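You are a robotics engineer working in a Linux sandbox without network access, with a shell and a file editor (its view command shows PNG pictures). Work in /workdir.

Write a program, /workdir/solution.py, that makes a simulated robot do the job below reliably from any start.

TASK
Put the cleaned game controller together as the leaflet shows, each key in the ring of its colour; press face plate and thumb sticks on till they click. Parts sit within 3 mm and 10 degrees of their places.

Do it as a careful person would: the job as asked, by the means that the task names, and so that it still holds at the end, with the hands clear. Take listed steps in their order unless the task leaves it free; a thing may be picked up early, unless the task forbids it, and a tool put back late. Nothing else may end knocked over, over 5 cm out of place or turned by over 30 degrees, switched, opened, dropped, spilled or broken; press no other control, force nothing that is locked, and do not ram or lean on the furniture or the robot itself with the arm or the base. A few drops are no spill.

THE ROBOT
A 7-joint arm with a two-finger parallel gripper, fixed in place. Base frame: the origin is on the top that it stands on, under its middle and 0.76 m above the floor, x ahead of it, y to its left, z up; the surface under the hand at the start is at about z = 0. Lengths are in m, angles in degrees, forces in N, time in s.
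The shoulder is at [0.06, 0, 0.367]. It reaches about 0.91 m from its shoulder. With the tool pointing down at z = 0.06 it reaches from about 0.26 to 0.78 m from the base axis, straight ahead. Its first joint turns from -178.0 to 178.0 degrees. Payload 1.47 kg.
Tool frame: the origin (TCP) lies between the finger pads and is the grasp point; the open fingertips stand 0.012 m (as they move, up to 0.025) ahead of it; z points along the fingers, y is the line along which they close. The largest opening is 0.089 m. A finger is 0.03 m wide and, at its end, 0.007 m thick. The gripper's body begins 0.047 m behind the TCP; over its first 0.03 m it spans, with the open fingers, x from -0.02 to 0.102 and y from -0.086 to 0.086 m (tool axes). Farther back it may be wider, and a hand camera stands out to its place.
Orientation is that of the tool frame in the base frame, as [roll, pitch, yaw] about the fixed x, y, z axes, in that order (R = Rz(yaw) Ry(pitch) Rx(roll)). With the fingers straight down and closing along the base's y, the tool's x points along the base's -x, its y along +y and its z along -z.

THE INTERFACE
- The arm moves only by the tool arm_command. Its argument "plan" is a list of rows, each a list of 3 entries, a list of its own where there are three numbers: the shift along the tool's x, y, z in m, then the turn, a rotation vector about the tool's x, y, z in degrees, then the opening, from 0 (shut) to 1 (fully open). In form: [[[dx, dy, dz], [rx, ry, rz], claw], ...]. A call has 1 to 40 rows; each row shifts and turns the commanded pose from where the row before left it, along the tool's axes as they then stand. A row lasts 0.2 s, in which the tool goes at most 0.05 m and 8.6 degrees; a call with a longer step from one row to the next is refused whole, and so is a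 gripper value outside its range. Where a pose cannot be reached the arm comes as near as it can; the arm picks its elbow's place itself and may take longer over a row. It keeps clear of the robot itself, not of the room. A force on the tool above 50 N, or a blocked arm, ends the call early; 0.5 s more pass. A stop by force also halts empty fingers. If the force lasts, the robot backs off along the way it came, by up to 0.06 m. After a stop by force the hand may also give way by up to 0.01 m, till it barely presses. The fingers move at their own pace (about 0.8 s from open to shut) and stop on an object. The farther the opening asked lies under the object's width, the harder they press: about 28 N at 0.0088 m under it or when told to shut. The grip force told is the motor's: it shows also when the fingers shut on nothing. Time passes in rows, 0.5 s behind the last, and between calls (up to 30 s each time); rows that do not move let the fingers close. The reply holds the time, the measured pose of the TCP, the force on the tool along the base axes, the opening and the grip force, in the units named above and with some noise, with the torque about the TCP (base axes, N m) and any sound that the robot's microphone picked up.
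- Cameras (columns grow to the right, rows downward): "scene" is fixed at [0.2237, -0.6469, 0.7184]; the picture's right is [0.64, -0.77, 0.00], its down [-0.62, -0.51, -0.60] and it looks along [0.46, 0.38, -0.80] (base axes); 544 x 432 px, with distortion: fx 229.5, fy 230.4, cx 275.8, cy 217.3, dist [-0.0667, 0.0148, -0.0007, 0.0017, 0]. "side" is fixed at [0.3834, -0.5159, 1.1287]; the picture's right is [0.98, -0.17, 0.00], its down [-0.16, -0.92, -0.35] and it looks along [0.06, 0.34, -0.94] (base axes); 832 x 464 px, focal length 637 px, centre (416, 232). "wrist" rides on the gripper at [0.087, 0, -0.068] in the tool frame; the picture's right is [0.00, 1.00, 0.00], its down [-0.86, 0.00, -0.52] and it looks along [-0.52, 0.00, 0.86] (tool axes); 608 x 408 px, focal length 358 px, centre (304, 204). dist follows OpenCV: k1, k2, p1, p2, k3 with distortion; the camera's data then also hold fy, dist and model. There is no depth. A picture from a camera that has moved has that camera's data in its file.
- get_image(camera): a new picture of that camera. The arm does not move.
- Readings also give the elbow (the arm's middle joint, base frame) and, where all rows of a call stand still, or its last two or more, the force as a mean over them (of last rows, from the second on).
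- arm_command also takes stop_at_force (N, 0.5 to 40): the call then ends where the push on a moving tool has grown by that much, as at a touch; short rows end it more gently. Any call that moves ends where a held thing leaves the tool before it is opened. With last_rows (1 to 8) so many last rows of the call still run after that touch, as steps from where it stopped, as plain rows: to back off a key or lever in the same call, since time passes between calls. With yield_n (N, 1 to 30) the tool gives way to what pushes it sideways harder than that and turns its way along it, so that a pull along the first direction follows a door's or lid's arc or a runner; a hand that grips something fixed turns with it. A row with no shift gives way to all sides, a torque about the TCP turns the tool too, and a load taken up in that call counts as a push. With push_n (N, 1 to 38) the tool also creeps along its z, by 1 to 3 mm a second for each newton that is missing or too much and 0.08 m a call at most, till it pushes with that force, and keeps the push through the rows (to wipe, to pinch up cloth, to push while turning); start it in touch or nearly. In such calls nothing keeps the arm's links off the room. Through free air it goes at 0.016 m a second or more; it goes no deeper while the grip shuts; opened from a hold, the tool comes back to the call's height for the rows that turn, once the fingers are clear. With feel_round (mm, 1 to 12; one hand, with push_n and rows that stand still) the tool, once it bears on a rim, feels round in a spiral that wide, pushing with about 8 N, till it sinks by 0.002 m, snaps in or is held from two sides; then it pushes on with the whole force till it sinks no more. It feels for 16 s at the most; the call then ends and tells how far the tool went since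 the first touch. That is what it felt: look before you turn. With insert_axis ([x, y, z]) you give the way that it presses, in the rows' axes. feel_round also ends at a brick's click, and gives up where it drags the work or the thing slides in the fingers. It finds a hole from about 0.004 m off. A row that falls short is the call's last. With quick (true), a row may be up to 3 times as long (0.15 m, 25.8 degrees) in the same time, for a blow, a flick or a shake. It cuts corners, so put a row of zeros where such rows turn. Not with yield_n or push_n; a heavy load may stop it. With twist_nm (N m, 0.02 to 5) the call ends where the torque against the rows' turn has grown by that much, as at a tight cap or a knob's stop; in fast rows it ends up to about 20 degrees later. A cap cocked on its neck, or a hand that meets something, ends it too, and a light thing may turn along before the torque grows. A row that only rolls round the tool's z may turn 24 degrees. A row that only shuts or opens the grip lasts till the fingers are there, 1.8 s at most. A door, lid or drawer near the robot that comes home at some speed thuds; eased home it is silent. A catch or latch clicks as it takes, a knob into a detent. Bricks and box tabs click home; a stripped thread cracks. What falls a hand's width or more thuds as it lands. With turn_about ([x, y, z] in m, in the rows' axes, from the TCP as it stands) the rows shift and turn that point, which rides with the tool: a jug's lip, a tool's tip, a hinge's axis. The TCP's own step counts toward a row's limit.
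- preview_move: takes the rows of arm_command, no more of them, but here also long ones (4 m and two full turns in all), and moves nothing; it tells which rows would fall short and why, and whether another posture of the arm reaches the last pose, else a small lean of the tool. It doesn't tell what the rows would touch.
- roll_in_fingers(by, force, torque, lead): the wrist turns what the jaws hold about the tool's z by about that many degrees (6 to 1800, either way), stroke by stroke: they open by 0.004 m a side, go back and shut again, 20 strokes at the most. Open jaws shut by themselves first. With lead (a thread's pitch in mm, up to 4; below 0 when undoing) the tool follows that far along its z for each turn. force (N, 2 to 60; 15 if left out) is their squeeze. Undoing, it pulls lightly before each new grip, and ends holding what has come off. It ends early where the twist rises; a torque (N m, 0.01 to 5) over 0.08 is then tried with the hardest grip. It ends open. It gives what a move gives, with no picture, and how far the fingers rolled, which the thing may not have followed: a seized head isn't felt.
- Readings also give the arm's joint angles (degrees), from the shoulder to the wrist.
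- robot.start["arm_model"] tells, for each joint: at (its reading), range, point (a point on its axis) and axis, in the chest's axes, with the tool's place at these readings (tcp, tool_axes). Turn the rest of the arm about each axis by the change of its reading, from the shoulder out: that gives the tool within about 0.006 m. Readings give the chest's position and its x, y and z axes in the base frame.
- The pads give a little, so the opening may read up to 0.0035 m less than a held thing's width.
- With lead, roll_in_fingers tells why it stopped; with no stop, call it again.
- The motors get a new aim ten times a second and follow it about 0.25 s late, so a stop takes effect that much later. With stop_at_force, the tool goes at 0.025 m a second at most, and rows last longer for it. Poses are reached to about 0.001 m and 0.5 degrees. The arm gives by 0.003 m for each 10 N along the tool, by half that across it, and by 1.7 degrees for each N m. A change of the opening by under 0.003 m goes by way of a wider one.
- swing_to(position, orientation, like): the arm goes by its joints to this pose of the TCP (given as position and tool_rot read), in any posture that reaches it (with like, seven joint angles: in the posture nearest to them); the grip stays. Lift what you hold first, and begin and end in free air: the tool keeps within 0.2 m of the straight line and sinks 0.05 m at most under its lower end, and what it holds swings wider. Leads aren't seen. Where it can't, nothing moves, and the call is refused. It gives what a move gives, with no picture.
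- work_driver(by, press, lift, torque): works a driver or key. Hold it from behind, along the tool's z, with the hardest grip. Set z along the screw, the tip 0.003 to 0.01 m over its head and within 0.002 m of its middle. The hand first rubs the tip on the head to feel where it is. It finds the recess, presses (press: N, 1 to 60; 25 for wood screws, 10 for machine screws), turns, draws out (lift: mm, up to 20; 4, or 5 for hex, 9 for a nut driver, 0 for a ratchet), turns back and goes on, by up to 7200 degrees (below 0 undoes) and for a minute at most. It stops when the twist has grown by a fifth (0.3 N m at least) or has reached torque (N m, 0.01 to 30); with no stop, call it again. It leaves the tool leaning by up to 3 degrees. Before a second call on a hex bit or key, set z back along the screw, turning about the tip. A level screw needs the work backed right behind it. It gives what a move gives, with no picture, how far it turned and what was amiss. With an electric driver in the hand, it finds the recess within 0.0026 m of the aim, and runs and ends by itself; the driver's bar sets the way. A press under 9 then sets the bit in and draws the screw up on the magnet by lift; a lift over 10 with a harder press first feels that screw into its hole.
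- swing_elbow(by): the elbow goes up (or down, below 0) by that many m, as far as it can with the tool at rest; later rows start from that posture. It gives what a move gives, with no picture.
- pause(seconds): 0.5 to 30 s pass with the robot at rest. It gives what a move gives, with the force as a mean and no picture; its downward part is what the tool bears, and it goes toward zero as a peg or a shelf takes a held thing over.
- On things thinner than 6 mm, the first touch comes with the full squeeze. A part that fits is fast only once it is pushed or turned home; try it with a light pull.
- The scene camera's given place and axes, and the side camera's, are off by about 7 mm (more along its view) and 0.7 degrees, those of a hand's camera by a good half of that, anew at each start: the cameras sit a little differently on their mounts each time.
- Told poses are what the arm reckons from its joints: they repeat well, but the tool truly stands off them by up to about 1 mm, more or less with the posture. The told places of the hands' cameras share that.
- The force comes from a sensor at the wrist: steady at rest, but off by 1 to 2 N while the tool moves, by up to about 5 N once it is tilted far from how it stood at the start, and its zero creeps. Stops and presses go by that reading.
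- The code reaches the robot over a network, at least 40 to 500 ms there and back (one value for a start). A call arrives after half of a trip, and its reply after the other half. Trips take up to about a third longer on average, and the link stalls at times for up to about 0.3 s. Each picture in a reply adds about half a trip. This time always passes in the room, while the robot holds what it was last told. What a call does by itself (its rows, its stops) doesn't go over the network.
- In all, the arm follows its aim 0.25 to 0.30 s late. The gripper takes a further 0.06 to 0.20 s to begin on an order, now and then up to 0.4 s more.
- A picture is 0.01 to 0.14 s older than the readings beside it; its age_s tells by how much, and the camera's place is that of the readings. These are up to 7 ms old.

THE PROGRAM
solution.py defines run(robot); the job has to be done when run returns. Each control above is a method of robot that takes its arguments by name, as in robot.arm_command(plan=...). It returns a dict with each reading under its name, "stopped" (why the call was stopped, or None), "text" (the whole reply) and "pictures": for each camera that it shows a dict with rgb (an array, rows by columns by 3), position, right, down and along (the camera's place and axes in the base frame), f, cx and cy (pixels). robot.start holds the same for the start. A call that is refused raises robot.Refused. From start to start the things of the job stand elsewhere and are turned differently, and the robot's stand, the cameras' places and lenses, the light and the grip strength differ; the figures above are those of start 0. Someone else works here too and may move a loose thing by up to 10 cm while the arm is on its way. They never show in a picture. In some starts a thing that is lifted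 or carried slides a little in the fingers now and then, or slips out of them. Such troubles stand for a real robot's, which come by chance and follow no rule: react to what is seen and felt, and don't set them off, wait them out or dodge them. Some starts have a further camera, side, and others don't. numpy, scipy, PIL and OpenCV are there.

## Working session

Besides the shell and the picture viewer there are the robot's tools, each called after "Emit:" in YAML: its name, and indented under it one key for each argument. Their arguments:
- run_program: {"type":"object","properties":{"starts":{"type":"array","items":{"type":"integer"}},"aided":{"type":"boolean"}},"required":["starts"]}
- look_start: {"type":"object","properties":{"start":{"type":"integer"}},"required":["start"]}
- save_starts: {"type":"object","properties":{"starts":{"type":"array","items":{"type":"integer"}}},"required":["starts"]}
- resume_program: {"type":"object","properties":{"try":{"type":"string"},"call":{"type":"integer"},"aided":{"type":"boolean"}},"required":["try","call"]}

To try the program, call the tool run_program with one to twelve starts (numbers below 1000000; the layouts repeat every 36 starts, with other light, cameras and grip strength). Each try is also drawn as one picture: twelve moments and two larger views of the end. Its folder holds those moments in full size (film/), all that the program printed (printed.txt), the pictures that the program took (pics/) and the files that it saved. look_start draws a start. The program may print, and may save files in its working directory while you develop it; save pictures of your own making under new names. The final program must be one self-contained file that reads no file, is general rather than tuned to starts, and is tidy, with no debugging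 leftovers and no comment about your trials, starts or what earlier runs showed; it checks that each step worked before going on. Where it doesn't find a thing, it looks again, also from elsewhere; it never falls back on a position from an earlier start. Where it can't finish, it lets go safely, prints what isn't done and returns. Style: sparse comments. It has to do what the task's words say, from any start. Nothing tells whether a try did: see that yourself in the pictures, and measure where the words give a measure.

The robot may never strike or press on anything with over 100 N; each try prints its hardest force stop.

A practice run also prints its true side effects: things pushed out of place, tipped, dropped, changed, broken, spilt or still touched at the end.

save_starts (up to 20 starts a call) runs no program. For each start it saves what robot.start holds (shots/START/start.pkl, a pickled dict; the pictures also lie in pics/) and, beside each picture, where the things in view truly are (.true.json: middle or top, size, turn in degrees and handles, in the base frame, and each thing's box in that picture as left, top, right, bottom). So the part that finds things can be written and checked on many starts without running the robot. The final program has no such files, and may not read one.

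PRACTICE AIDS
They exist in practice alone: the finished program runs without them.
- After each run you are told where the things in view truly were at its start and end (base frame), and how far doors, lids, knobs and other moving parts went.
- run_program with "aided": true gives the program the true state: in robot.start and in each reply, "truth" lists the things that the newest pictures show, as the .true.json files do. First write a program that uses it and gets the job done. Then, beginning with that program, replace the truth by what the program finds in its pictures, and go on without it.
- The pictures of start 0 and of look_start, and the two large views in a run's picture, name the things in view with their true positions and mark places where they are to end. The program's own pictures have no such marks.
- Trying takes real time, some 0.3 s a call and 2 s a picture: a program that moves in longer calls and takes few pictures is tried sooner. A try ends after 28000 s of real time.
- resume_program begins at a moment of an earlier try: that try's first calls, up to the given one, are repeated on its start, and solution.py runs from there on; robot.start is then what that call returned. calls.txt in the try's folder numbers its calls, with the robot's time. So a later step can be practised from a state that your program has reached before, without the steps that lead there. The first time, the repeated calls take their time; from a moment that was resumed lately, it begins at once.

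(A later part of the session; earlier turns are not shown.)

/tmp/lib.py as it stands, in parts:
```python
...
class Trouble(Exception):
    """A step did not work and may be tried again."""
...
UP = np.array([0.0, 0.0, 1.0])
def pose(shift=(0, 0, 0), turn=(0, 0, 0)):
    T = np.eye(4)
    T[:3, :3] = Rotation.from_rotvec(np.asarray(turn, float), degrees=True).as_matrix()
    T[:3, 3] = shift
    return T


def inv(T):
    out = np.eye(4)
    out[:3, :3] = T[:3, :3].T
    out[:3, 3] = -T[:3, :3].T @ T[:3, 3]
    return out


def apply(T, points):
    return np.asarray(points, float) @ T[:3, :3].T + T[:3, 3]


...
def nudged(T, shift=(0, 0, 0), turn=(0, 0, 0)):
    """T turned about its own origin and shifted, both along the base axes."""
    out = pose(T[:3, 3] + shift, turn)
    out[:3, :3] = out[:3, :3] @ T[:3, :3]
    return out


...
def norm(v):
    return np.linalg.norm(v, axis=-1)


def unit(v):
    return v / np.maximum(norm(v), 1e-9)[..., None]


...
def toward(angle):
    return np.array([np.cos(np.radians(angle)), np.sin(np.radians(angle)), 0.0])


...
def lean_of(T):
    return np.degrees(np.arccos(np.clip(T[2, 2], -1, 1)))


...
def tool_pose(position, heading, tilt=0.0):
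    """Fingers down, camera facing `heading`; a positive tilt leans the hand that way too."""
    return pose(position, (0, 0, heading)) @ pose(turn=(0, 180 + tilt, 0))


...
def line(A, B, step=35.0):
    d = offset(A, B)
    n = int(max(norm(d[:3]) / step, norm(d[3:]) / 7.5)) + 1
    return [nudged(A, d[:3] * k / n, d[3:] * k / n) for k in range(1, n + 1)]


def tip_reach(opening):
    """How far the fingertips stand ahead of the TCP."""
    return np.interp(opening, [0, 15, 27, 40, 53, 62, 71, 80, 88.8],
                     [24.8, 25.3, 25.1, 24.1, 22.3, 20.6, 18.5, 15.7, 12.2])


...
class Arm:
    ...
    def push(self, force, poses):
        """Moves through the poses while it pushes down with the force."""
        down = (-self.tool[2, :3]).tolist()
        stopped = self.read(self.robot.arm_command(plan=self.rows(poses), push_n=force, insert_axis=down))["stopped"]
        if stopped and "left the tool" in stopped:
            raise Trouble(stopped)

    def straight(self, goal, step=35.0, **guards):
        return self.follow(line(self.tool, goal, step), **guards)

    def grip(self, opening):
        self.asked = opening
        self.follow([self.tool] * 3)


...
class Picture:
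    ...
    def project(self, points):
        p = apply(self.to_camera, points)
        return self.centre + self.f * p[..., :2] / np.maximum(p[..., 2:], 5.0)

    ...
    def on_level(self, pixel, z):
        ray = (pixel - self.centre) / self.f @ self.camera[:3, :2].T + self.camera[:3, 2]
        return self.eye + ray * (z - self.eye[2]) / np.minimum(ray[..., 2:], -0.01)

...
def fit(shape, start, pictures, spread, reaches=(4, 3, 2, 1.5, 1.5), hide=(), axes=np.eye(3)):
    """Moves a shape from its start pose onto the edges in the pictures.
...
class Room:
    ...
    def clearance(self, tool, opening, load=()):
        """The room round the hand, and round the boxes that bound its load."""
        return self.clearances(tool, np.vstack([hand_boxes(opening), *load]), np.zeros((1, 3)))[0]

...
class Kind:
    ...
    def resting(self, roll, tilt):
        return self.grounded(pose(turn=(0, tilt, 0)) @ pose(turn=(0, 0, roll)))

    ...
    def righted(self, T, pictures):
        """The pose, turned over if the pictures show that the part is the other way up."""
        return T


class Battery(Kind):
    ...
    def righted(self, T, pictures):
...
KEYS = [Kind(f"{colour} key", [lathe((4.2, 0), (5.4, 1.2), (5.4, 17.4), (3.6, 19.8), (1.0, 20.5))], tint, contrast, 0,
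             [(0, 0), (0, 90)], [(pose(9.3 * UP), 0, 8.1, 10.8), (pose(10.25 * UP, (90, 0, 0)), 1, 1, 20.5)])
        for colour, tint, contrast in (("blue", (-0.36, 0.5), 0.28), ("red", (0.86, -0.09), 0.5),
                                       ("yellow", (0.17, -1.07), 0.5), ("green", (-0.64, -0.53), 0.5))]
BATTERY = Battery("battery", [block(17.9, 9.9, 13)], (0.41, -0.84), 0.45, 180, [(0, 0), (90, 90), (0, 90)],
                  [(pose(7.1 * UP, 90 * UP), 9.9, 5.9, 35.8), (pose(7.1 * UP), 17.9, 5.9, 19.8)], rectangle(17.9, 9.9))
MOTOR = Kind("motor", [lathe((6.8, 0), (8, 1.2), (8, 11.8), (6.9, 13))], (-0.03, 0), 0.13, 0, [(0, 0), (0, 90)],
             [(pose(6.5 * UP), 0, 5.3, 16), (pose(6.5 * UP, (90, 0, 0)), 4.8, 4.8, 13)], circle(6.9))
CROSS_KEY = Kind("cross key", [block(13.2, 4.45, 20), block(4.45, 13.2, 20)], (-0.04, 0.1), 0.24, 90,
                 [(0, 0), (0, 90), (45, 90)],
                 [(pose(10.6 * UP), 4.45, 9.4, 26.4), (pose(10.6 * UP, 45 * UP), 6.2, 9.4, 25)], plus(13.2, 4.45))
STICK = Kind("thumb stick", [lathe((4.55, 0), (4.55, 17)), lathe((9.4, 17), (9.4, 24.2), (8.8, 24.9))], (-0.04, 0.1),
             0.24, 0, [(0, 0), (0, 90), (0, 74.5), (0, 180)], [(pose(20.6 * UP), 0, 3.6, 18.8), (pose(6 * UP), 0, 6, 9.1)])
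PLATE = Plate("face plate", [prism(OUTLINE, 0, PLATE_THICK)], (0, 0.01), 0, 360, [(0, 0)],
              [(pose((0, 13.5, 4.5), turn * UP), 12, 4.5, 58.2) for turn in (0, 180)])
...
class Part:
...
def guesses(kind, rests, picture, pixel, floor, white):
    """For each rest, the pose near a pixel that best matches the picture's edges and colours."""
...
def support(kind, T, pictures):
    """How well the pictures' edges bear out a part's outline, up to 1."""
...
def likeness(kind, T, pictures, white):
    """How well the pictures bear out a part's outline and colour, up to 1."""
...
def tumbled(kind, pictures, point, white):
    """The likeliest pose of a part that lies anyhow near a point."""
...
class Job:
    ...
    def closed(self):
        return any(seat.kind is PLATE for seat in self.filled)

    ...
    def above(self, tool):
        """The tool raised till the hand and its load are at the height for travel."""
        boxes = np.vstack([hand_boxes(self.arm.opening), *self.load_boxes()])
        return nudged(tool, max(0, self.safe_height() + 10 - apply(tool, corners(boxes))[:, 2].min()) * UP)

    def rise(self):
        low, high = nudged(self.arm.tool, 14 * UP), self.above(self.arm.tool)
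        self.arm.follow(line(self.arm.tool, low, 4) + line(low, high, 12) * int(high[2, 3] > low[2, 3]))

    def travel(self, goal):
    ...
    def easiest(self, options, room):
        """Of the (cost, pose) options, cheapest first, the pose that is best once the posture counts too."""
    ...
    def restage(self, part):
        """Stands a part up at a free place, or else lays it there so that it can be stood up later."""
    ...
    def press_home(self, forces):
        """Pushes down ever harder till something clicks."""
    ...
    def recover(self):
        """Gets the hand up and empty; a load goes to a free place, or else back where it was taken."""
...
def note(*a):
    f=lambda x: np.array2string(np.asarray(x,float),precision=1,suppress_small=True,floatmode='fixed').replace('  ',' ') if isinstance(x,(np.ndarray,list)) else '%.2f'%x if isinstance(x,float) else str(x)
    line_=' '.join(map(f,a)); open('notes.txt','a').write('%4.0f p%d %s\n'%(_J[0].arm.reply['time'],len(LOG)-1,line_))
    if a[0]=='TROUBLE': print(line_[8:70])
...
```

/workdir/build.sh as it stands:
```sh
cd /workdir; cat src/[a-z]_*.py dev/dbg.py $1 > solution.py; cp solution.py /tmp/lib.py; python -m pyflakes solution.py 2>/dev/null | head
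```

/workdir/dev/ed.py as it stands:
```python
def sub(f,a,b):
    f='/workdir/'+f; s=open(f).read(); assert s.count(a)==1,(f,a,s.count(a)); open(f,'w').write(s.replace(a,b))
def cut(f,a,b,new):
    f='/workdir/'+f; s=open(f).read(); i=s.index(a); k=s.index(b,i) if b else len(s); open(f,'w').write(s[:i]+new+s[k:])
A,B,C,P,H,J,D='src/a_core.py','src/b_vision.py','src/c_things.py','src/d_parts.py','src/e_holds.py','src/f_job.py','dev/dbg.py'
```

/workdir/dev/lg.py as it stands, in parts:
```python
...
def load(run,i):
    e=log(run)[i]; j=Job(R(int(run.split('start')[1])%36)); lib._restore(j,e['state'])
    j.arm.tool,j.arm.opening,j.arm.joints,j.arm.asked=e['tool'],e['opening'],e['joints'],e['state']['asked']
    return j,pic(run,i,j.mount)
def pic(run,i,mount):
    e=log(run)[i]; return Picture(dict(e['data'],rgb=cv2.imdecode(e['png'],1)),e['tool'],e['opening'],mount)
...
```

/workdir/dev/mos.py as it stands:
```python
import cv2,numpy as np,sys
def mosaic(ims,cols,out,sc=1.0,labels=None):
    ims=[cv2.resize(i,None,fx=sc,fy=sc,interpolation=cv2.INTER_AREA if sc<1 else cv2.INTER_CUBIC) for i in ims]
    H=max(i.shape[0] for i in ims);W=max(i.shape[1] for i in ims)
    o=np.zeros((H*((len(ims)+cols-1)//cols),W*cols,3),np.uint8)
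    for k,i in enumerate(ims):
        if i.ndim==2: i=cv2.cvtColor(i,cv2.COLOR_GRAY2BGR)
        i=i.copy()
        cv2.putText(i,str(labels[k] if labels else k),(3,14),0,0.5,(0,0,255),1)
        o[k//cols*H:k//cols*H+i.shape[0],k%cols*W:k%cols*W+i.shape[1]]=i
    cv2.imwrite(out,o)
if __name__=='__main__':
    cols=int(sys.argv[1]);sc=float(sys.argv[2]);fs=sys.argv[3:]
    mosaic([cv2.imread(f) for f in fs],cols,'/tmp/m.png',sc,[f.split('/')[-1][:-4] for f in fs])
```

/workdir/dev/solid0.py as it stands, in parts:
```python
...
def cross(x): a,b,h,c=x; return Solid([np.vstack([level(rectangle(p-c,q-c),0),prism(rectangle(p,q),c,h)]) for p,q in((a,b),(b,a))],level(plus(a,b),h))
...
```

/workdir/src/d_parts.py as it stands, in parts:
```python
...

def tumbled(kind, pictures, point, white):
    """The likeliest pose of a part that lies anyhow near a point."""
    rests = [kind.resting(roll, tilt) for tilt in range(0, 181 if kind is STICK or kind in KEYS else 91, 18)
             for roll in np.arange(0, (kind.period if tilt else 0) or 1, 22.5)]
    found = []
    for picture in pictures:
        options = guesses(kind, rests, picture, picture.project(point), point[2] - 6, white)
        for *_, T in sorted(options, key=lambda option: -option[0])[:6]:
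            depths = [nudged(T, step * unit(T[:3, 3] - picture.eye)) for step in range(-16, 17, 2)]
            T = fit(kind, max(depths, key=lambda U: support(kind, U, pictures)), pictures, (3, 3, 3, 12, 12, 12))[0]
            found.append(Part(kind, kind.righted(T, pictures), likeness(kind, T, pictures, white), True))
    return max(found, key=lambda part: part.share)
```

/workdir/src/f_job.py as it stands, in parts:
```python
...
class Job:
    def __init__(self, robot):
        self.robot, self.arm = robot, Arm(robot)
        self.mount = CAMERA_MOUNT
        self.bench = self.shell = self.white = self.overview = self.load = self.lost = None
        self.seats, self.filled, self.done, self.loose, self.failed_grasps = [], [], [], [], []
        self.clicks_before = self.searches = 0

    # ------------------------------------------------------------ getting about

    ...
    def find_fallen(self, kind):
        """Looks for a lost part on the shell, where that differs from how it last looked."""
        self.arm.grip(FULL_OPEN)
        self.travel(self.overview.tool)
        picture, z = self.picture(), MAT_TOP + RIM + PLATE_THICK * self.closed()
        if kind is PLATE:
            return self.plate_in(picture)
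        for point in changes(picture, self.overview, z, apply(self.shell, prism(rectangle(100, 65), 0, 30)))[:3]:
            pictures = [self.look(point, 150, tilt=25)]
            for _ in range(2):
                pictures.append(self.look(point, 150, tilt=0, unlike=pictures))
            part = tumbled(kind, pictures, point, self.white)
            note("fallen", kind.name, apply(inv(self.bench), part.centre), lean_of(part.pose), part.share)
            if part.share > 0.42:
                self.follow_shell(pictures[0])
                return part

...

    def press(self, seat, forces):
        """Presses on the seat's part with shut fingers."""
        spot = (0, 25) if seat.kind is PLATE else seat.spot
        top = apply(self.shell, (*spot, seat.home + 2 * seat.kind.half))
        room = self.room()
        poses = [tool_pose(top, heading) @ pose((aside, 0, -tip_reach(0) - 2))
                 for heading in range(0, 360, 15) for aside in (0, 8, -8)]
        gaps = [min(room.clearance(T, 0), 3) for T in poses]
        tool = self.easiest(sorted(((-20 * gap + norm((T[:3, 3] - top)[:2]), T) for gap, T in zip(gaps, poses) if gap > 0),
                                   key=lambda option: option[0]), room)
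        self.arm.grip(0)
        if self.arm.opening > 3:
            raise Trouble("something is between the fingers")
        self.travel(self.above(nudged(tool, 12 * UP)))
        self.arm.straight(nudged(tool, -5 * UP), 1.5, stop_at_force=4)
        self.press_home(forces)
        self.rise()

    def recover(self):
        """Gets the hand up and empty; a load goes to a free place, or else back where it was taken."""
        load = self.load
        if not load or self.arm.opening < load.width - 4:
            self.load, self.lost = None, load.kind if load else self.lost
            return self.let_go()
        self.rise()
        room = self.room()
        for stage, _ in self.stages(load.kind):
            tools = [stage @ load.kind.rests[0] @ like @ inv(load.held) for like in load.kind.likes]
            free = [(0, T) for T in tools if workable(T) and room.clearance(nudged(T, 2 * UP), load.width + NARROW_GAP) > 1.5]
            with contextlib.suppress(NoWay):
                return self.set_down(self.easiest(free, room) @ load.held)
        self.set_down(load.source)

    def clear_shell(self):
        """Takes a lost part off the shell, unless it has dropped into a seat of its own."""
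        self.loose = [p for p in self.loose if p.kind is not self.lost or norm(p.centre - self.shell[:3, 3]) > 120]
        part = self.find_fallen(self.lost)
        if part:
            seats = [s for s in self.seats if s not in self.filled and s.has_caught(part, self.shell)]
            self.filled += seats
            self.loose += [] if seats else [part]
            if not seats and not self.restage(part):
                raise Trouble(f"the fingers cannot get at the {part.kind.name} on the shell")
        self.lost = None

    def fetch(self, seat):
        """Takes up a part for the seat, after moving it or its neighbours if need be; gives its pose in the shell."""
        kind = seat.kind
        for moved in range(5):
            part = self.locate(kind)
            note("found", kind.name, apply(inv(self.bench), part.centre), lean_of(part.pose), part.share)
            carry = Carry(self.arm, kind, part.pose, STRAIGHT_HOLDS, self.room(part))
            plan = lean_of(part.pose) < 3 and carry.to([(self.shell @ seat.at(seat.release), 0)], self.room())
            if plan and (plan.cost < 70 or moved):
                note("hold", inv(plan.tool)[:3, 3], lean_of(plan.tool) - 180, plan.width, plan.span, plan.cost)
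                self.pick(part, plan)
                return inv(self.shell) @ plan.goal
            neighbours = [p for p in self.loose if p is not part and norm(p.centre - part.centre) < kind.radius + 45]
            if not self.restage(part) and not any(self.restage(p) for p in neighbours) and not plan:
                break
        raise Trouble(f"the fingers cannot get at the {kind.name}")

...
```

Emit:
run_program:
  starts: [0]

```text
start 0: the program ran to its end; ended at 1892 s after 897 calls; force stops 0; side effects: none; picture: runs/033_start0/film.png
truly, at the start (base frame, m): rumble motor middle [0.274, -0.212, 0.007], turned -74.0 degrees; rumble motor middle [0.434, -0.219, 0.013], turned -41.0 degrees; orange battery middle [0.52, -0.173, 0.013], turned 45.0 degrees; yellow push key middle [0.442, -0.338, 0.01], turned 103.0 degrees; red push key middle [0.491, -0.209, 0.016], turned -60.0 degrees; green push key middle [0.413, -0.319, 0.01], turned -33.0 degrees; blue push key middle [0.423, -0.168, 0.016], turned -45.0 degrees; cross key middle [0.474, -0.256, 0.016], turned 115.0 degrees; face plate middle [0.22, 0.117, 0.011], turned -45.0 degrees; thumb stick middle [0.571, -0.125, 0.018], turned 170.0 degrees; thumb stick middle [0.498, -0.144, 0.018], turned 75.0 degrees; controller shell middle [0.349, -0.011, 0.022], turned -45.0 degrees; blue work mat middle [0.354, -0.007, 0.008], turned -45.0 degrees; kitchen scale tare button middle [0.675, -0.11, 0.019], slid to -0.0 (shut 0.0, open 0.002); measuring jug middle [0.516, 0.163, 0.073], turned -35.0 degrees; kitchen scale middle [0.697, -0.01, 0.009], turned -45.0 degrees
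truly, at the end (base frame, m): 
truly, parts that move: kitchen scale tare button slides from 0 (shut) to 2 (open) mm: -0 at the start, -0 to -0 on the way, -0 at the end; right bench drawer slides from 0 (shut) to 310 (open) mm: 0 at the start, 0 to 0 on the way, 0 at the end; left bench drawer slides from 0 (shut) to 310 (open) mm: 0 at the start, 0 to 0 on the way, 0 at the end
dropped battery
the battery has slid in the fingers
dropped motor
stopped in row 4: the held thing left the tool; the commanded 
dropped motor
dropped cross key
no clear way for the hand
the cross key is no longer where it was seen
dropped blue key
the held thing left the tool; the commanded pose is now the me
the held thing left the tool; the commanded pose is now the me
dropped yellow key
the yellow key has slid in the fingers
dropped green key
the fingers met something beside the green key
the fingers cannot get at the green key on the shell
the fingers missed the green key
the fingers cannot get at the green key on the shell
the fingers missed the green key
the fingers missed the green key
the green key is no longer where it was seen
Stopped: the green key is no longer where it was seen. Not in place: green key, face plate, thumb stick, thumb stick.
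filled 7 clicks 0 cpu 740
```

```bash
cd /workdir; grep -v -E "^ *[0-9]+ p[0-9]+ (shell|rings|plate|down|circled)" runs/033_start0/notes.txt | cut -c1-170
```

```text
  85 p14 found battery [235.1  6.0  6.4] 0.09 0.88
  85 p14 hold [ 0.2 -0.0 29.0] -16.00 35.80 4.44 21.86
  93 p15 hover [0.2 0.4 0.0] 0.85 0.79
  99 p15 gripped 35.90 [-0.3 -0.5 -0.9]
 111 p15 TROUBLE dropped battery
 123 p16 changes [140.9  8.8  5.9]
 128 p19 fallen battery [43.6 22.4 23.5] 0.85 0.80
 128 p19 restage battery 0.85 0.00 [ 0.0 0.0 20.8] 15.56 [-0.0 85.0 6.5] 6.81 6.81
 143 p20 hover [0.1 0.2 0.1] 0.78 0.82
 148 p20 gripped 20.00 [ 1.2 0.5 -0.2]
 171 p22 found battery [-0.5 85.6 6.1] 0.06 0.88
 171 p22 hold [-2.0 0.0 28.0] 0.00 35.80 6.06 10.60
 178 p23 hover [ 0.5 -0.1 0.2] 0.93 0.90
 184 p23 gripped 35.90 [-0.0 0.7 -1.1]
 187 p24 in hand [ 6.8 0.3 -1.6] 0.65
 187 p24 TROUBLE the battery has slid in the fingers
 207 p26 found battery [-0.4 91.1 6.2] 0.11 0.83
 207 p26 hold [-2.0 0.0 28.0] 0.00 35.80 6.06 10.64
 214 p27 hover [ 0.4 -0.1 0.0] 0.97 0.90
 220 p27 gripped 35.90 [ 0.3 0.8 -1.0]
 223 p28 in hand [ 0.9 -0.2 2.8] 0.91
 234 p29 sits battery [-0.3 0.2 0.7] 0.89 0.03
 240 p32 found motor [207.0 -86.3  6.5] 0.03 0.65
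 240 p32 hold [ 0.0 0.0 26.3] 0.00 16 2.32 30.20
 249 p33 hover [-0.0 0.0 0.0] 0.87 0.67
 254 p33 gripped 15.90 [-0.4 0.0 -0.7]
 263 p33 TROUBLE dropped motor
 272 p34 changes [29.2 16.7 6.6 6.1 5.7 5.4 5.0]
 283 p37 fallen motor [-62.9 -28.2 15.9] 34.30 0.63
 283 p37 restage motor 34.30 0.00 [-10.5  0.0 26.3] 2.35 [200.0 -94.0  6.5] 97.64 97.64
 301 p38 hover [0.5 0.9 0.0] 0.68 0.54
 306 p38 gripped 12.90 [0.0 1.0 1.8]
 307 p38 TROUBLE stopped in row 4: the held thing left the tool; the commanded pose is now the measured one
 321 p39 changes [22.1 15.1 6.9 6.2 6.0 5.6 5.3]
 327 p42 fallen motor [-63.2 -27.1 15.1] 50.64 0.61
 327 p42 restage motor 50.64 0.00 [12.0 0.0 26.3] 2.04 [200.0 -94.0  6.5] 133.80 133.80
 351 p43 hover [-0.0 -0.5 0.0] 0.90 0.66
 356 p43 gripped 15.90 [ 0.3 0.7 -0.2]
 377 p45 found motor [200.4 -93.9  6.5] 0.03 0.58
 377 p45 hold [ 0.0 0.0 26.3] 0.00 16 2.32 30.21
 386 p46 hover [-0.1 0.0 -0.0] 0.78 0.54
 391 p46 gripped 15.90 [ 0.1 -0.5 -0.3]
 400 p47 in hand [ 0.0 -0.1 0.4] 0.92
 415 p48 sits motor [0.3 0.7 0.2] 0.79 0.05
 426 p51 found motor [ 88.3 -195.3  0.0] 0.02 0.58
 426 p51 hold [ 0.0 0.0 26.3] 0.00 16 2.32 25.88
 436 p52 hover [0.3 0.4 0.0] 0.87 0.61
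 442 p52 gripped 15.90 [-0.1 -0.2 -1.2]
 452 p52 TROUBLE dropped motor
 460 p53 changes [60.6]
 466 p56 fallen motor [ 63.5 -35.8 17.8] 0.62 0.63
 466 p56 restage motor 0.62 0.00 [15.0 0.0 26.3] 2.35 [-0.0 85.0 6.5] 44.05 44.05
 495 p57 hover [-1.2 0.6 -0.0] 0.73 0.59
 500 p57 gripped 15.90 [ 0.8 0.8 -0.9]
 521 p59 found motor [ 1.3 85.1 7.0] 0.05 0.58
 521 p59 hold [ 0.0 0.0 26.3] 0.00 16 2.32 26.20
 534 p60 hover [-0.1 0.1 0.0] 0.79 0.50
 539 p60 gripped 15.90 [ 0.7 0.5 -1.1]
 542 p61 in hand [-0.0 0.0 0.7] 0.82
 552 p62 sits motor [ 0.3 -0.5 -0.1] 0.67 0.07
 561 p65 found cross key [261.2 -84.6  9.6] 0.06 0.68
 561 p65 hold [ 0.0 0.0 22.7] 0.00 25 13.68 4.40
 571 p66 hover [-0.2 0.2 0.2] 0.88 0.59
 577 p66 gripped 25.50 [ 0.1 0.1 -1.0]
 585 p66 TROUBLE dropped cross key
 596 p67 changes [88.9 8.9 6.9 6.7 6.2 5.4]
 601 p70 fallen cross key [-24.1 26.3 25.5] 90.12 0.60
 601 p70 restage cross key 90.12 0.00 [-5.0 0.0 27.4] 7.01 [ 180.0 -160.0  4.0] 28.42 28.42
 618 p71 hover [ 0.2 0.4 -0.2] 0.73 0.55
 623 p71 gripped 26.60 [-0.1 0.2 -1.0]
 625 p71 refused [-21.0 17.8 -11.9 168.0 -70.3 -30.0 170.4] [ -2.9  6.5 -31.1 162.0 -104.1 -28.9 -152.9] False
 625 p71 no route [-21.0 17.8 -11.9 168.0 -70.3 -30.0 170.4] [ -86.2  41.7  16.0 122.3  50.1  66.0 -158.0] True
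 625 p71 refused [-21.0 17.8 -11.9 168.0 -70.3 -30.0 170.4] [ -99.5 -16.4  66.3 157.3 -116.2 -45.2 -132.9] False
 625 p71 no route [-21.0 17.8 -11.9 168.0 -70.3 -30.0 170.4] [-121.5  59.2  49.3 125.6  15.7  49.4 -134.0] True
 625 p71 refused [-21.0 17.8 -11.9 168.0 -70.3 -30.0 170.4] [ -99.5 -16.4  66.3 157.3 -116.2 -45.2 -132.9] False
 625 p71 no route [-21.0 17.8 -11.9 168.0 -70.3 -30.0 170.4] [-129.7  68.7  55.6 126.0  -0.6  47.9 -122.0] True
 625 p71 TROUBLE no clear way for the hand
 628 p71 refused [-51.6 13.5 16.2 167.9 -78.2 -21.5 175.7] [ -83.8  5.3  52.0 157.8 -122.3 -24.2 -132.8] False
 628 p71 no route [-51.6 13.5 16.2 167.9 -78.2 -21.5 175.7] [-109.2  58.1  55.5 143.2  41.4  25.3 -148.1] True
 628 p71 refused [-51.6 13.5 16.2 167.9 -78.2 -21.5 175.7] [ -83.8  5.3  52.0 157.8 -122.3 -24.2 -132.8] False
 628 p71 no route [-51.6 13.5 16.2 167.9 -78.2 -21.5 175.7] [-117.7  68.6  57.5 145.5  13.8  19.3 -128.1] True
 628 p71 refused [-51.6 13.5 16.2 167.9 -78.2 -21.5 175.7] [ -83.8  5.3  52.0 157.8 -122.3 -24.2 -132.8] False
 628 p71 no route [-51.6 13.5 16.2 167.9 -78.2 -21.5 175.7] [-122.9  76.2  56.2 145.6 -10.6  19.1 -110.1] True
 637 p71 refused [-53.2 14.3  5.1 137.2 31.2 52.5  4.9] [ -74.2  40.8  13.6 123.3  60.8  63.7 -159.1] False
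 658 p72 changes [7.6 5.9]
 663 p75 fallen cross key [13.3 -2.5 14.8] 69.83 0.26
 673 p78 fallen cross key [123.3 -58.1  9.5] 91.67 0.45
 673 p78 restage cross key 91.67 0.00 [-0.5 0.0 31.5] 4.10 [130.0  0.0 10.0] 27.07 27.07
 685 p79 hover [ 0.7 0.8 -3.0] 0.42 0.02
 685 p79 TROUBLE the cross key is no longer where it was seen
 693 p80 changes [8.4 5.8 5.8 5.1]
 698 p83 fallen cross key [13.7 -2.7 16.1] 53.95 0.22
 710 p86 fallen cross key [-0.4 52.1 11.1] 73.37 0.19
 720 p89 fallen cross key [-11.7 -3.7 23.3] 90.57 0.13
 729 p91 found cross key [199.8 -93.5  9.4] 0.06 0.63
 729 p91 hold [ 0.0 0.0 23.7] 0.00 25 12.50 4.81
 738 p92 hover [-0.0 0.2 -0.0] 0.76 0.67
 743 p92 gripped 25.50 [-0.1 -0.1 -1.0]
 750 p93 in hand [-0.7 0.3 2.2] 0.80
 761 p94 sits cross key [-0.1 -0.5 0.2] 0.50 0.03
 769 p97 found blue key [162.7 -58.6 10.7] 0.05 0.81
 769 p97 hold [ 2.0 0.0 22.2] 0.00 10.80 8.10 8.28
 780 p98 hover [-0.1 -0.3 -0.0] 0.64 0.56
 785 p98 gripped 10.70 [ 0.1 -0.2 -0.9]
 793 p98 TROUBLE dropped blue key
 804 p99 changes [33.2 7.1 6.0 5.3 5.2]
 811 p102 fallen blue key [40.2 17.8 26.7] 178.09 0.70
 811 p102 restage blue key 178.09 90.00 [-10.1  0.0 28.0] 3.07 [140.0 -94.0  5.4] 36.09 61.52
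 825 p103 hover [-0.8 0.1 0.0] 0.68 0.63
 830 p103 gripped 11.10 [-0.6 -0.6 -0.2]
 832 p103 refused [ -8.2 22.8  0.3 132.2  5.6 48.3 10.0] [ 2.5 38.4 -3.7 113.2 -39.0 84.9 158.6] False
 854 p105 found blue key [140.7 -94.3  5.4] 90.01 0.64
 854 p105 restage blue key 90.01 0.00 [-10.9  0.0 24.3] 5.64 [200.0 -94.0 10.2] 26.07 26.07
 867 p106 hover [-0.8 0.1 0.0] 0.63 0.63
 873 p106 gripped 10.70 [-0.4 -0.4 -0.4]
 897 p108 found blue key [213.7 -88.3  5.9] 90.01 0.69
 897 p108 restage blue key 90.01 0.00 [-11.0  0.0 23.3] 5.52 [140.0 -94.0 10.2] 72.00 72.00
 914 p109 hover [-1.1 -0.3 0.0] 0.76 0.79
 919 p109 gripped 10.70 [0.0 0.5 0.4]
 948 p111 found blue key [139.0 -92.7 10.6] 0.03 0.69
 948 p111 hold [ 2.0 0.0 22.2] 0.00 10.80 8.10 8.28
 955 p112 hover [ 0.2 -0.0 -0.0] 0.67 0.72
 960 p112 gripped 10.70 [ 0.1 0.5 -0.4]
 966 p112 TROUBLE the held thing left the tool; the commanded pose is now the measured one
 976 p113 changes [35.3 6.2 6.1 5.8 5.1]
 982 p116 fallen blue key [107.6 -41.0  8.6] 178.43 0.73
 982 p116 restage blue key 178.43 90.00 [-8.6 0.0 29.0] 2.56 [140.0 -94.0  5.4] 47.83 73.27
 998 p117 hover [ 0.1 0.0 -0.0] 0.78 0.57
1004 p117 gripped 10.70 [-0.4 -0.3 -0.6]
1006 p117 refused [-16.6 27.2  2.6 124.8 -11.2 53.7 -7.1] [ 2.4 38.6 -3.5 112.9 -39.0 84.9 158.7] False
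1028 p119 found blue key [141.0 -94.0  5.4] 90.01 0.69
1028 p119 restage blue key 90.01 0.00 [-10.9  0.0 25.3] 4.61 [200.0 -94.0 10.2] 27.76 27.76
1041 p120 hover [-0.7 -0.3 -0.0] 0.63 0.64
1047 p120 gripped 10.70 [ 0.1 0.1 -0.8]
1072 p122 found blue key [199.7 -93.6 11.2] 0.05 0.72
1072 p122 hold [ 2.0 0.0 22.2] 0.00 10.80 8.10 8.28
1082 p123 hover [-1.0 0.2 -0.0] 0.77 0.57
1088 p123 gripped 10.70 [-0.5 -0.4 -0.6]
1093 p124 in hand [ 0.5 -0.5 1.7] 0.68
1103 p125 sits blue key [ 1.4 -1.5 -0.1] 0.76 0.05
1106 p126 sits blue key [-0.3 -1.6 0.0] 0.73 0.05
1116 p129 found red key [240.1 -38.8 10.9] 0.01 0.89
1116 p129 hold [-0.0 0.0 23.2] 0.00 10.80 7.09 8.47
1126 p130 hover [ 0.2 -0.4 0.0] 0.87 0.90
1132 p130 gripped 10.70 [-0.2 1.1 -0.3]
1138 p130 TROUBLE the held thing left the tool; the commanded pose is now the measured one
1145 p131 changes []
1190 p137 found red key [226.3 -29.8 10.9] 0.05 0.88
1190 p137 hold [-0.0 0.0 23.2] 0.00 10.80 7.09 8.48
1201 p138 hover [0.3 0.4 0.0] 0.86 0.88
1206 p138 gripped 10.70 [-0.5 0.0 -0.3]
1209 p139 in hand [-0.3 -0.1 2.1] 1.00
1222 p140 sits red key [ 0.6 -0.5 0.0] 0.64 0.04
1232 p143 found yellow key [ 296.9 -165.4  4.2] 0.01 0.81
1232 p143 hold [-10.5  0.0 23.2] 0.00 10.80 7.09 12.98
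1243 p144 hover [-0.1 -0.0 -0.0] 0.78 0.86
1248 p144 gripped 10.70 [-0.2 0.0 -0.3]
1257 p144 TROUBLE dropped yellow key
1266 p145 changes [7.7 5.4]
1271 p148 fallen yellow key [120.8 11.3  5.9] 90.20 0.88
1271 p148 restage yellow key 90.20 90.00 [ 6.9 0.0 22.1] 5.28 [-0.0 85.0 5.4] 21.13 85.09
1288 p149 hover [-0.2 -0.1 0.0] 0.67 0.90
1294 p149 gripped 10.70 [ 0.3 0.4 -1.0]
1315 p151 found yellow key [-0.1 85.2 6.2] 90.03 0.95
1315 p151 restage yellow key 90.03 0.00 [-9.5 0.0 25.4] 4.39 [140.0 -94.0 10.2] 60.69 60.69
1330 p152 hover [-0.5 -0.4 -0.0] 0.78 0.89
1336 p152 gripped 11.10 [-0.8 0.8 -0.3]
1363 p154 found yellow key [140.7 -93.0 10.8] 0.06 0.94
1363 p154 hold [-10.5  0.0 23.2] 0.00 10.80 7.09 12.99
1374 p155 hover [ 0.3 -0.4 0.0] 0.83 0.86
1380 p155 gripped 10.70 [-0.0 0.8 -0.5]
1383 p156 in hand [0.0 0.0 0.0] 0.00
1383 p156 TROUBLE the yellow key has slid in the fingers
1392 p157 changes [90.0 11.7 6.3 5.6 5.2]
1397 p160 fallen yellow key [87.7 -3.7 20.2] 1.42 0.82
1397 p160 restage yellow key 1.42 0.00 [13.5 0.0 18.2] 12.15 [-0.0 85.0 10.2] 9.60 9.60
1424 p161 hover [-0.0 -0.1 0.0] 0.83 0.81
1429 p161 gripped 10.70 [-0.4 0.5 -1.0]
1448 p163 found yellow key [ 0.6 85.0 10.9] 0.06 0.95
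1448 p163 hold [-10.5  0.0 23.2] 0.00 10.80 7.09 13.70
1459 p164 hover [0.0 0.1 0.0] 0.78 0.93
1464 p164 gripped 10.70 [-0.1 0.3 -0.7]
1470 p165 in hand [ 1.0 -0.4 0.9] 0.72
1480 p166 sits yellow key [-0.2 -0.4 0.0] 0.76 0.00
1490 p169 found green key [ 262.9 -172.3  4.0] 0.04 0.86
1490 p169 hold [-10.5  0.0 23.2] 0.00 10.80 7.09 12.98
1499 p170 hover [-0.0 0.3 0.0] 0.78 0.81
1504 p170 gripped 10.70 [-0.4 0.4 -0.3]
1512 p170 TROUBLE dropped green key
1524 p171 changes [30.3 5.7 5.3 5.2]
1530 p174 fallen green key [51.1 6.5 14.9] 160.81 0.67
1530 p174 restage green key 160.81 160.81 [10.2 0.0 30.1] 2.08 [-0.0 85.0 10.2] 165.28 232.82
1565 p175 hover [ 0.2 -0.1 0.0] 0.55 0.62
1568 p175 TROUBLE the fingers met something beside the green key
1576 p176 changes [29.3 6.7 6.3 6.2 5.7]
1583 p179 fallen green key [ 60.2 -11.6 18.3] 91.46 0.67
1583 p179 TROUBLE the fingers cannot get at the green key on the shell
1620 p180 changes [29.6 6.4]
1626 p183 fallen green key [51.2 6.7 15.1] 161.91 0.64
1626 p183 restage green key 161.91 161.91 [10.3 0.0 30.1] 2.08 [-0.0 85.0 10.2] 137.22 inf
1662 p184 hover [ 0.1 0.9 -0.0] 0.59 0.53
1667 p184 gripped 1.50 [0.6 0.0 1.7]
1667 p184 TROUBLE the fingers missed the green key
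1675 p185 changes [29.0 7.1 5.1]
1682 p188 fallen green key [ 60.1 -11.8 17.6] 96.37 0.64
1682 p188 TROUBLE the fingers cannot get at the green key on the shell
1718 p189 changes [28.9 6.2 5.6 5.2]
1725 p192 fallen green key [50.5 6.9 17.4] 18.57 0.66
1725 p192 restage green key 18.57 0.00 [-12.2  0.0 28.2] 2.08 [-0.0 85.0 10.2] 93.15 93.15
1764 p193 hover [0.6 1.4 0.0] 0.65 0.38
1769 p193 gripped 1.10 [-1.0 -0.5 -0.4]
1769 p193 TROUBLE the fingers missed the green key
1781 p194 changes [29.3 6.7]
1788 p197 fallen green key [51.0 6.4 15.0] 161.60 0.67
1788 p197 restage green key 161.60 161.60 [11.8 0.0 30.1] 2.08 [-0.0 85.0 10.2] 107.59 254.49
1825 p198 hover [ 1.2 0.9 -0.0] 0.62 0.51
1830 p198 gripped 1.50 [1.1 0.3 0.6]
1830 p198 TROUBLE the fingers missed the green key
1840 p199 changes [28.5 7.9 6.1]
1846 p202 fallen green key [50.9 6.5 15.4] 160.88 0.66
1846 p202 restage green key 160.88 160.88 [-8.8 0.0 30.1] 2.08 [-0.0 85.0 10.2] 96.02 204.46
1886 p203 hover [ 0.8 1.4 -0.0] 0.47 0.20
1886 p203 TROUBLE the green key is no longer where it was seen
```

View /workdir/runs/033_start0/film.png

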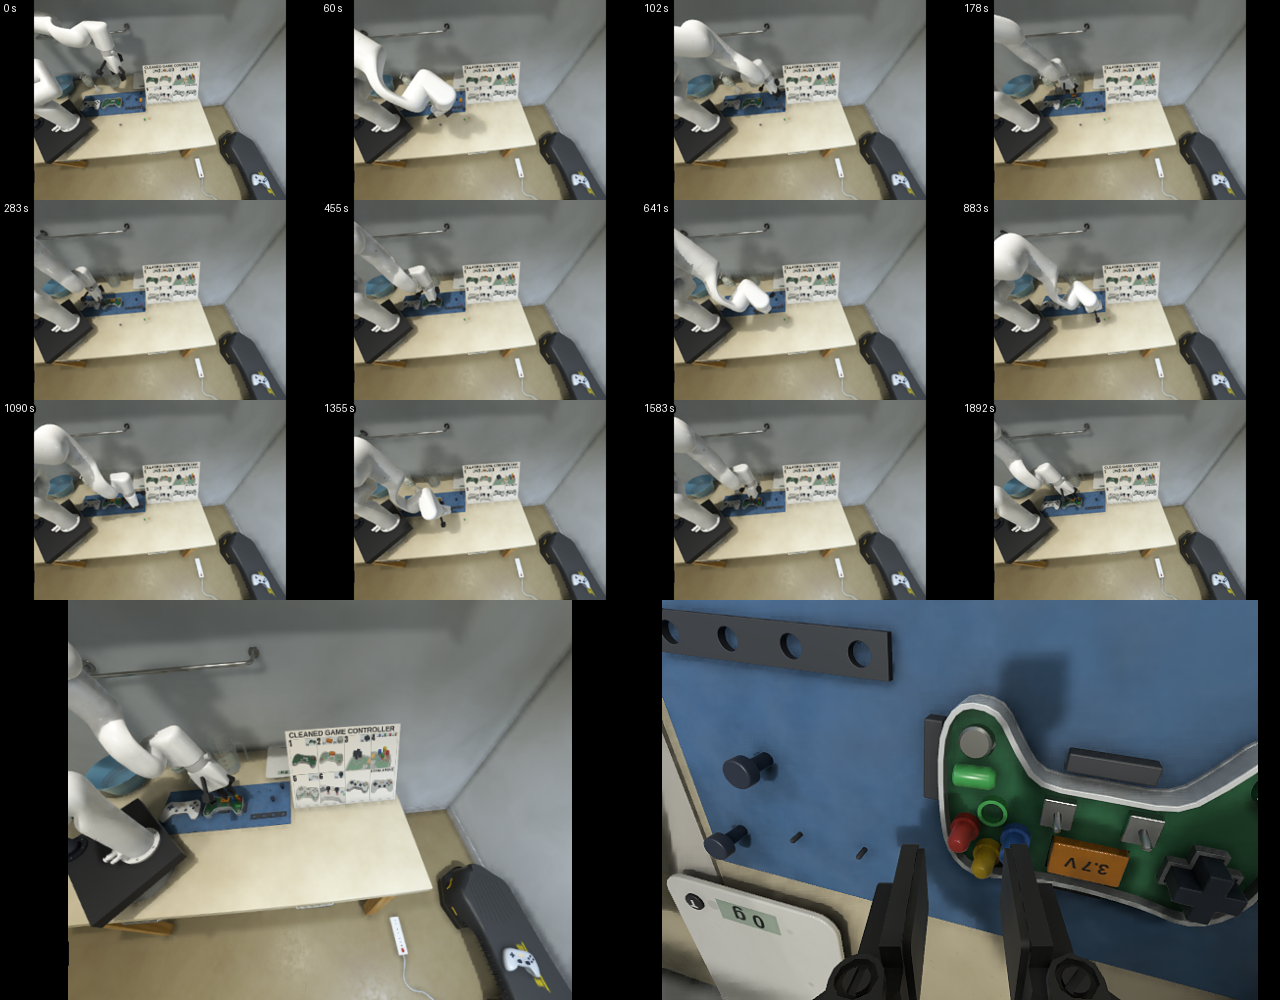

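```bash
cd /workdir; cat dev/lg.py dev/t_fallen.py dev/ed.py; grep -n "" runs/033_start0/calls.txt | awk -F: '{print $2}' | grep -E " 15(1[0-9]|2[0-9])\." | head -20; python dev/lg.py 3 0.7 033_start0:171,172,173,174,177,178
```

```text
import sys; sys.path[:0]=['/tmp','/workdir/dev']
import os; os.environ['OMP_NUM_THREADS']=os.environ['OPENBLAS_NUM_THREADS']='1'
from lib import *
import lib,pickle,time,glob
from mos import mosaic
from t_plan import R
np.set_printoptions(suppress=True,precision=1,linewidth=200)
lib.note=lambda *a: print(*a)
_c={}
def log(run):
    if run not in _c: _c[run]=pickle.load(open(f'/workdir/runs/{run}/log.pkl','rb'))
    return _c[run]
def load(run,i):
    e=log(run)[i]; j=Job(R(int(run.split('start')[1])%36)); lib._restore(j,e['state'])
    j.arm.tool,j.arm.opening,j.arm.joints,j.arm.asked=e['tool'],e['opening'],e['joints'],e['state']['asked']
    return j,pic(run,i,j.mount)
def pic(run,i,mount):
    e=log(run)[i]; return Picture(dict(e['data'],rgb=cv2.imdecode(e['png'],1)),e['tool'],e['opening'],mount)
def bgr(p,g=1.0): return np.uint8(255*(p.rgb[...,::-1]/255)**g).copy()
def crop(p,at,r=60,sc=4,marks=(),g=0.6):
    c=p.project(np.array(at,float)); A=np.array([[sc,0,sc*(r-c[0])],[0,sc,sc*(r-c[1])]],float)
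    im=cv2.warpAffine(bgr(p,g),A,(2*r*sc,2*r*sc),flags=cv2.INTER_CUBIC)
    for pts,col in marks:
        for q in p.project(pts)@A[:,:2].T+A[:,2]: cv2.circle(im,tuple(np.int32(np.round(q))),1,col,-1)
    return im
if __name__=='__main__':
    # lg.py cols scale run:i,i run:i
    ims,ls=[],[]
    for a in sys.argv[3:]:
        run,ii=a.split(':')
        for i in map(int,ii.split(',')):
            ims.append(np.uint8(255*(cv2.imdecode(log(run)[i]['png'],1)[...,::-1]/255)**0.7)); ls.append(f'{run} p{i}')
    mosaic(ims,int(sys.argv[1]),'/tmp/m.png',float(sys.argv[2]),ls)
from lg import *
def fallen(run,i,kind):
    j,p=load(run,i); P=[pic(run,k,j.mount) for k in (i-2,i-1,i)]
    point=P[0].on_level(P[0].centre,24+9*j.closed()); return j,tumbled(kind,P,point,j.white)
if __name__=='__main__':
  for run,i,kind in (('032_start0',19,BATTERY),('032_start0',33,MOTOR),('032_start0',47,MOTOR),('032_start22',19,BATTERY)):
    t=time.time(); j,part=fallen(run,i,kind); j.loose.append(part); j.pick=lambda *a:None; j.set_down=lambda *a:None; t1=time.time()
    print(j.restage(part),round(t1-t),round(time.time()-t1))
def sub(f,a,b):
    f='/workdir/'+f; s=open(f).read(); assert s.count(a)==1,(f,a,s.count(a)); open(f,'w').write(s.replace(a,b))
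def cut(f,a,b,new):
    f='/workdir/'+f; s=open(f).read(); i=s.index(a); k=s.index(b,i) if b else len(s); open(f,'w').write(s[:i]+new+s[k:])
A,B,C,P,H,J,D='src/a_core.py','src/b_vision.py','src/c_things.py','src/d_parts.py','src/e_holds.py','src/f_job.py','dev/dbg.py'
764 1510.8 s arm_command
765 1512.2 s arm_command
766 1513.6 s arm_command
767 1515.0 s arm_command
768 1517.0 s arm_command
769 1520.3 s swing_to
770 1523.6 s swing_to
771 1523.6 s get_image
772 1525.1 s swing_to
773 1525.2 s get_image
774 1526.8 s swing_to
775 1528.3 s swing_to
776 1528.4 s get_image
```

View /tmp/m.png

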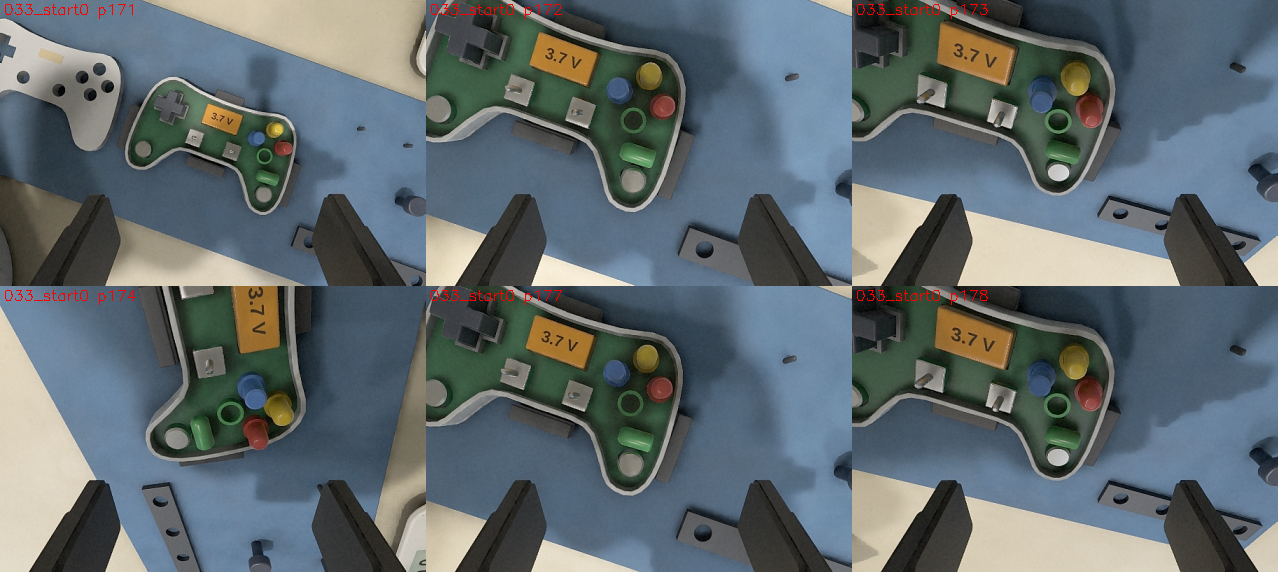

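```bash
cd /workdir/dev; cat > e1.py <<'EOF'
from ed import *
cut(P,'def tumbled(',None,'''def tumbled(kind, pictures, eye, point, white):
    """The likeliest pose of a part that lies anyhow near the line of sight from the eye through the point, or None."""
    rests = [kind.resting(roll, tilt) for tilt in range(0, 181 if kind is STICK or kind in KEYS else 91, 18)
             for roll in np.arange(0, (kind.period if tilt else 0) or 1, 22.5)]
    found = []
    for picture in pictures:
        options = guesses(kind, rests, picture, picture.project(point), point[2] - 6, white)
        rays = [[nudged(T, step * unit(T[:3, 3] - picture.eye)) for step in range(-16, 17, 2)]
                for *_, T in sorted(options, key=lambda option: -option[0])]
        rays = [[T for T in ray if norm(np.cross(T[:3, 3] - point, unit(point - eye))) < 0.85 * kind.radius] for ray in rays]
        for ray in list(filter(None, rays))[:6]:
            T = fit(kind, max(ray, key=lambda U: support(kind, U, pictures)), pictures, (3, 3, 3, 12, 12, 12))[0]
            found.append(Part(kind, kind.righted(T, pictures), likeness(kind, T, pictures, white), True))
    return max(found, key=lambda part: part.share, default=None)
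''')
sub(J,'''            part = tumbled(kind, pictures, point, self.white)
            note("fallen", kind.name, apply(inv(self.bench), part.centre), lean_of(part.pose), part.share)
            if part.share > 0.42:''','''            part = tumbled(kind, pictures, picture.eye, point, self.white)
            note("fallen", kind.name, *([apply(inv(self.bench), part.centre), lean_of(part.pose), part.share] if part else []))
            if part and part.share > 0.42:''')
sub(J,'''        self.failed_grasps = []
        self.rise()

    def let_go''','''        self.failed_grasps, self.lost = [], None
        self.rise()

    def let_go''')
cut(J,'    def press(self, seat, forces):','    def recover(','''    def touch(self, top, room, shift=(0, 0, 0)):
        """Sets the shut fingertips on a point, so that they also have room to go on by the shift."""
        poses = [tool_pose(top, heading) @ pose((aside, 0, -tip_reach(0) - 2))
                 for heading in range(0, 360, 15) for aside in (0, 8, -8)]
        gaps = [min(room.clearance(T, 0), room.clearance(nudged(T, shift), 0), 3) for T in poses]
        tool = self.easiest(sorted(((-20 * gap + norm((T[:3, 3] - top)[:2]), T) for gap, T in zip(gaps, poses) if gap > 0),
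                                   key=lambda option: option[0]), room)
        self.arm.grip(0)
        if self.arm.opening > 3:
            raise Trouble("something is between the fingers")
        self.travel(self.above(nudged(tool, 12 * UP)))
        self.arm.straight(nudged(tool, -5 * UP), 1.5, stop_at_force=4)

    def press(self, seat, forces):
        """Presses on the seat's part with shut fingers."""
        spot = (0, 25) if seat.kind is PLATE else seat.spot
        self.touch(apply(self.shell, (*spot, seat.home + 2 * seat.kind.half)), self.room())
        self.press_home(forces)
        self.rise()

    def drag(self, part):
        """Slides a part that no hold fits, under the shut fingertips, to the freest place near it."""
        room, body = self.room(part), apply(part.pose, part.kind.solid)
        top = body[body[:, 2] > body[:, 2].max() - 1].mean(0)
        obstacles = cKDTree(room.points.T[room.points[2] > body[:, 2].min() + 2])

        def crowding(shift):
            gaps = [obstacles.query(body + k * shift)[0] for k in (0.25, 0.5, 0.75, 1)]
            return np.mean(1 / (gaps[-1] + 2)) + np.mean(np.array(gaps) < 1.3)

        shifts = sorted((way * toward(angle) for way in (9, 16, 24) for angle in range(0, 360, 15)), key=crowding)
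        for shift in shifts[:20]:
            with contextlib.suppress(NoWay):
                self.touch(top, room, shift)
                note("drag", apply(inv(self.bench), top), shift @ self.bench[:3, :3], crowding(shift), crowding(0 * shift))
                self.arm.push(3, line(self.arm.tool, nudged(self.arm.tool, shift), 1.5))
                return self.rise()

''')
sub(J,'''            if not seats and not self.restage(part):
                raise''','''            if not seats and not self.restage(part):
                self.drag(part)
                raise''')
sub(J,'''            if not self.restage(part) and not any(self.restage(p) for p in neighbours) and not plan:
                break''','''            if not self.restage(part) and not any(self.restage(p) for p in neighbours) and not plan:
                self.drag(part)
                break''')
EOF
python e1.py; cd ..; sh build.sh; cd dev; cat > t_fallen.py <<'EOF'
from lg import *
def fallen(run,i,kind,first):
    j,p=load(run,i); P=[pic(run,k,j.mount) for k in (i-2,i-1,i)]
    point=P[0].on_level(P[0].centre,24+9*j.closed()); return j,tumbled(kind,P,pic(run,first,j.mount).eye,point,j.white)
if __name__=='__main__':
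  G=KEYS[3]
  for run,i,kind in (('032_start0',19,BATTERY),('032_start0',33,MOTOR),('032_start0',47,MOTOR),('032_start22',19,BATTERY),('033_start0',19,BATTERY),('033_start0',37,MOTOR),('033_start0',42,MOTOR),('033_start0',56,MOTOR),('033_start0',70,CROSS_KEY),('033_start0',102,KEYS[0]),('033_start0',116,KEYS[0]),('033_start0',148,KEYS[2]),('033_start0',160,KEYS[2]),*[('033_start0',i,G) for i in (174,179,183,188,192,197,202)]):
    t=time.time(); j,part=fallen(run,i,kind,i-3); print(run,i,kind.name,apply(inv(j.bench),part.centre),round(lean_of(part.pose)),round(part.share,2),round(time.time()-t,1))
EOF
python t_fallen.py
```

```text
032_start0 19 battery [11.6 22.9 19.5] 34 0.83 7.8
032_start0 33 motor [-27.6 -35.4   5.9] 1 0.62 1.2
032_start0 47 motor [ 61.8 -28.6  16.2] 10 0.46 1.0
032_start22 19 battery [ 2.8 31.7 20.2] 143 0.8 7.8
033_start0 19 battery [43.6 22.4 23.5] 1 0.8 8.0
033_start0 37 motor [-63.  -27.9  15.5] 42 0.65 1.3
033_start0 42 motor [-63.2 -27.1  15.1] 52 0.62 1.1
033_start0 56 motor [ 63.5 -35.8  17.9] 1 0.63 1.3
033_start0 70 cross key [-24.1  26.3  25.5] 90 0.6 4.2
033_start0 102 blue key [40.2 17.8 26.6] 178 0.7 1.5
033_start0 116 blue key [107.6 -40.9  10.5] 1 0.73 1.5
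033_start0 148 yellow key [116.3   9.6   9.8] 174 0.34 1.4
033_start0 160 yellow key [87.7 -3.7 20.2] 1 0.82 1.8
033_start0 174 green key [ 59.6 -11.6  17.6] 91 0.62 1.6
033_start0 179 green key [ 60.2 -11.8  18.2] 92 0.66 2.5
033_start0 183 green key [ 60.3 -12.   17.6] 90 0.61 2.2
033_start0 188 green key [ 60.2 -11.9  17.7] 91 0.65 1.5
033_start0 192 green key [ 60.1 -11.8  18.2] 91 0.65 1.5
033_start0 197 green key [ 61.  -11.9  17.8] 92 0.61 1.6
033_start0 202 green key [ 60.6 -11.7  18.1] 93 0.66 1.5
```

```bash
cd /workdir; grep -E "fallen|changes" runs/032_start0/notes.txt | head; python dev/lg.py 4 0.6 032_start0:44,45,46,47
```

```text
 120 p16 changes [111.2  5.0]
 126 p19 fallen battery [11.6 22.9 19.5] 34.48 0.83
 256 p30 changes [46.3 7.8 7.7 6.6 6.0 6.0 5.7]
 263 p33 fallen motor [-27.6 -35.4  5.9] 0.79 0.62
 414 p44 changes [36.3 6.5 5.1]
 419 p47 fallen motor [ 62.5 -29.4 15.3] 88.58 0.63
 456 p48 changes [39.0 5.9 5.4]
 461 p51 fallen motor [ 62.3 -29.7 14.8] 88.24 0.59
 498 p52 changes [36.7 6.4 5.8 5.6 5.1]
 503 p55 fallen motor [ 62.0 -28.5 16.5] 97.59 0.69
```

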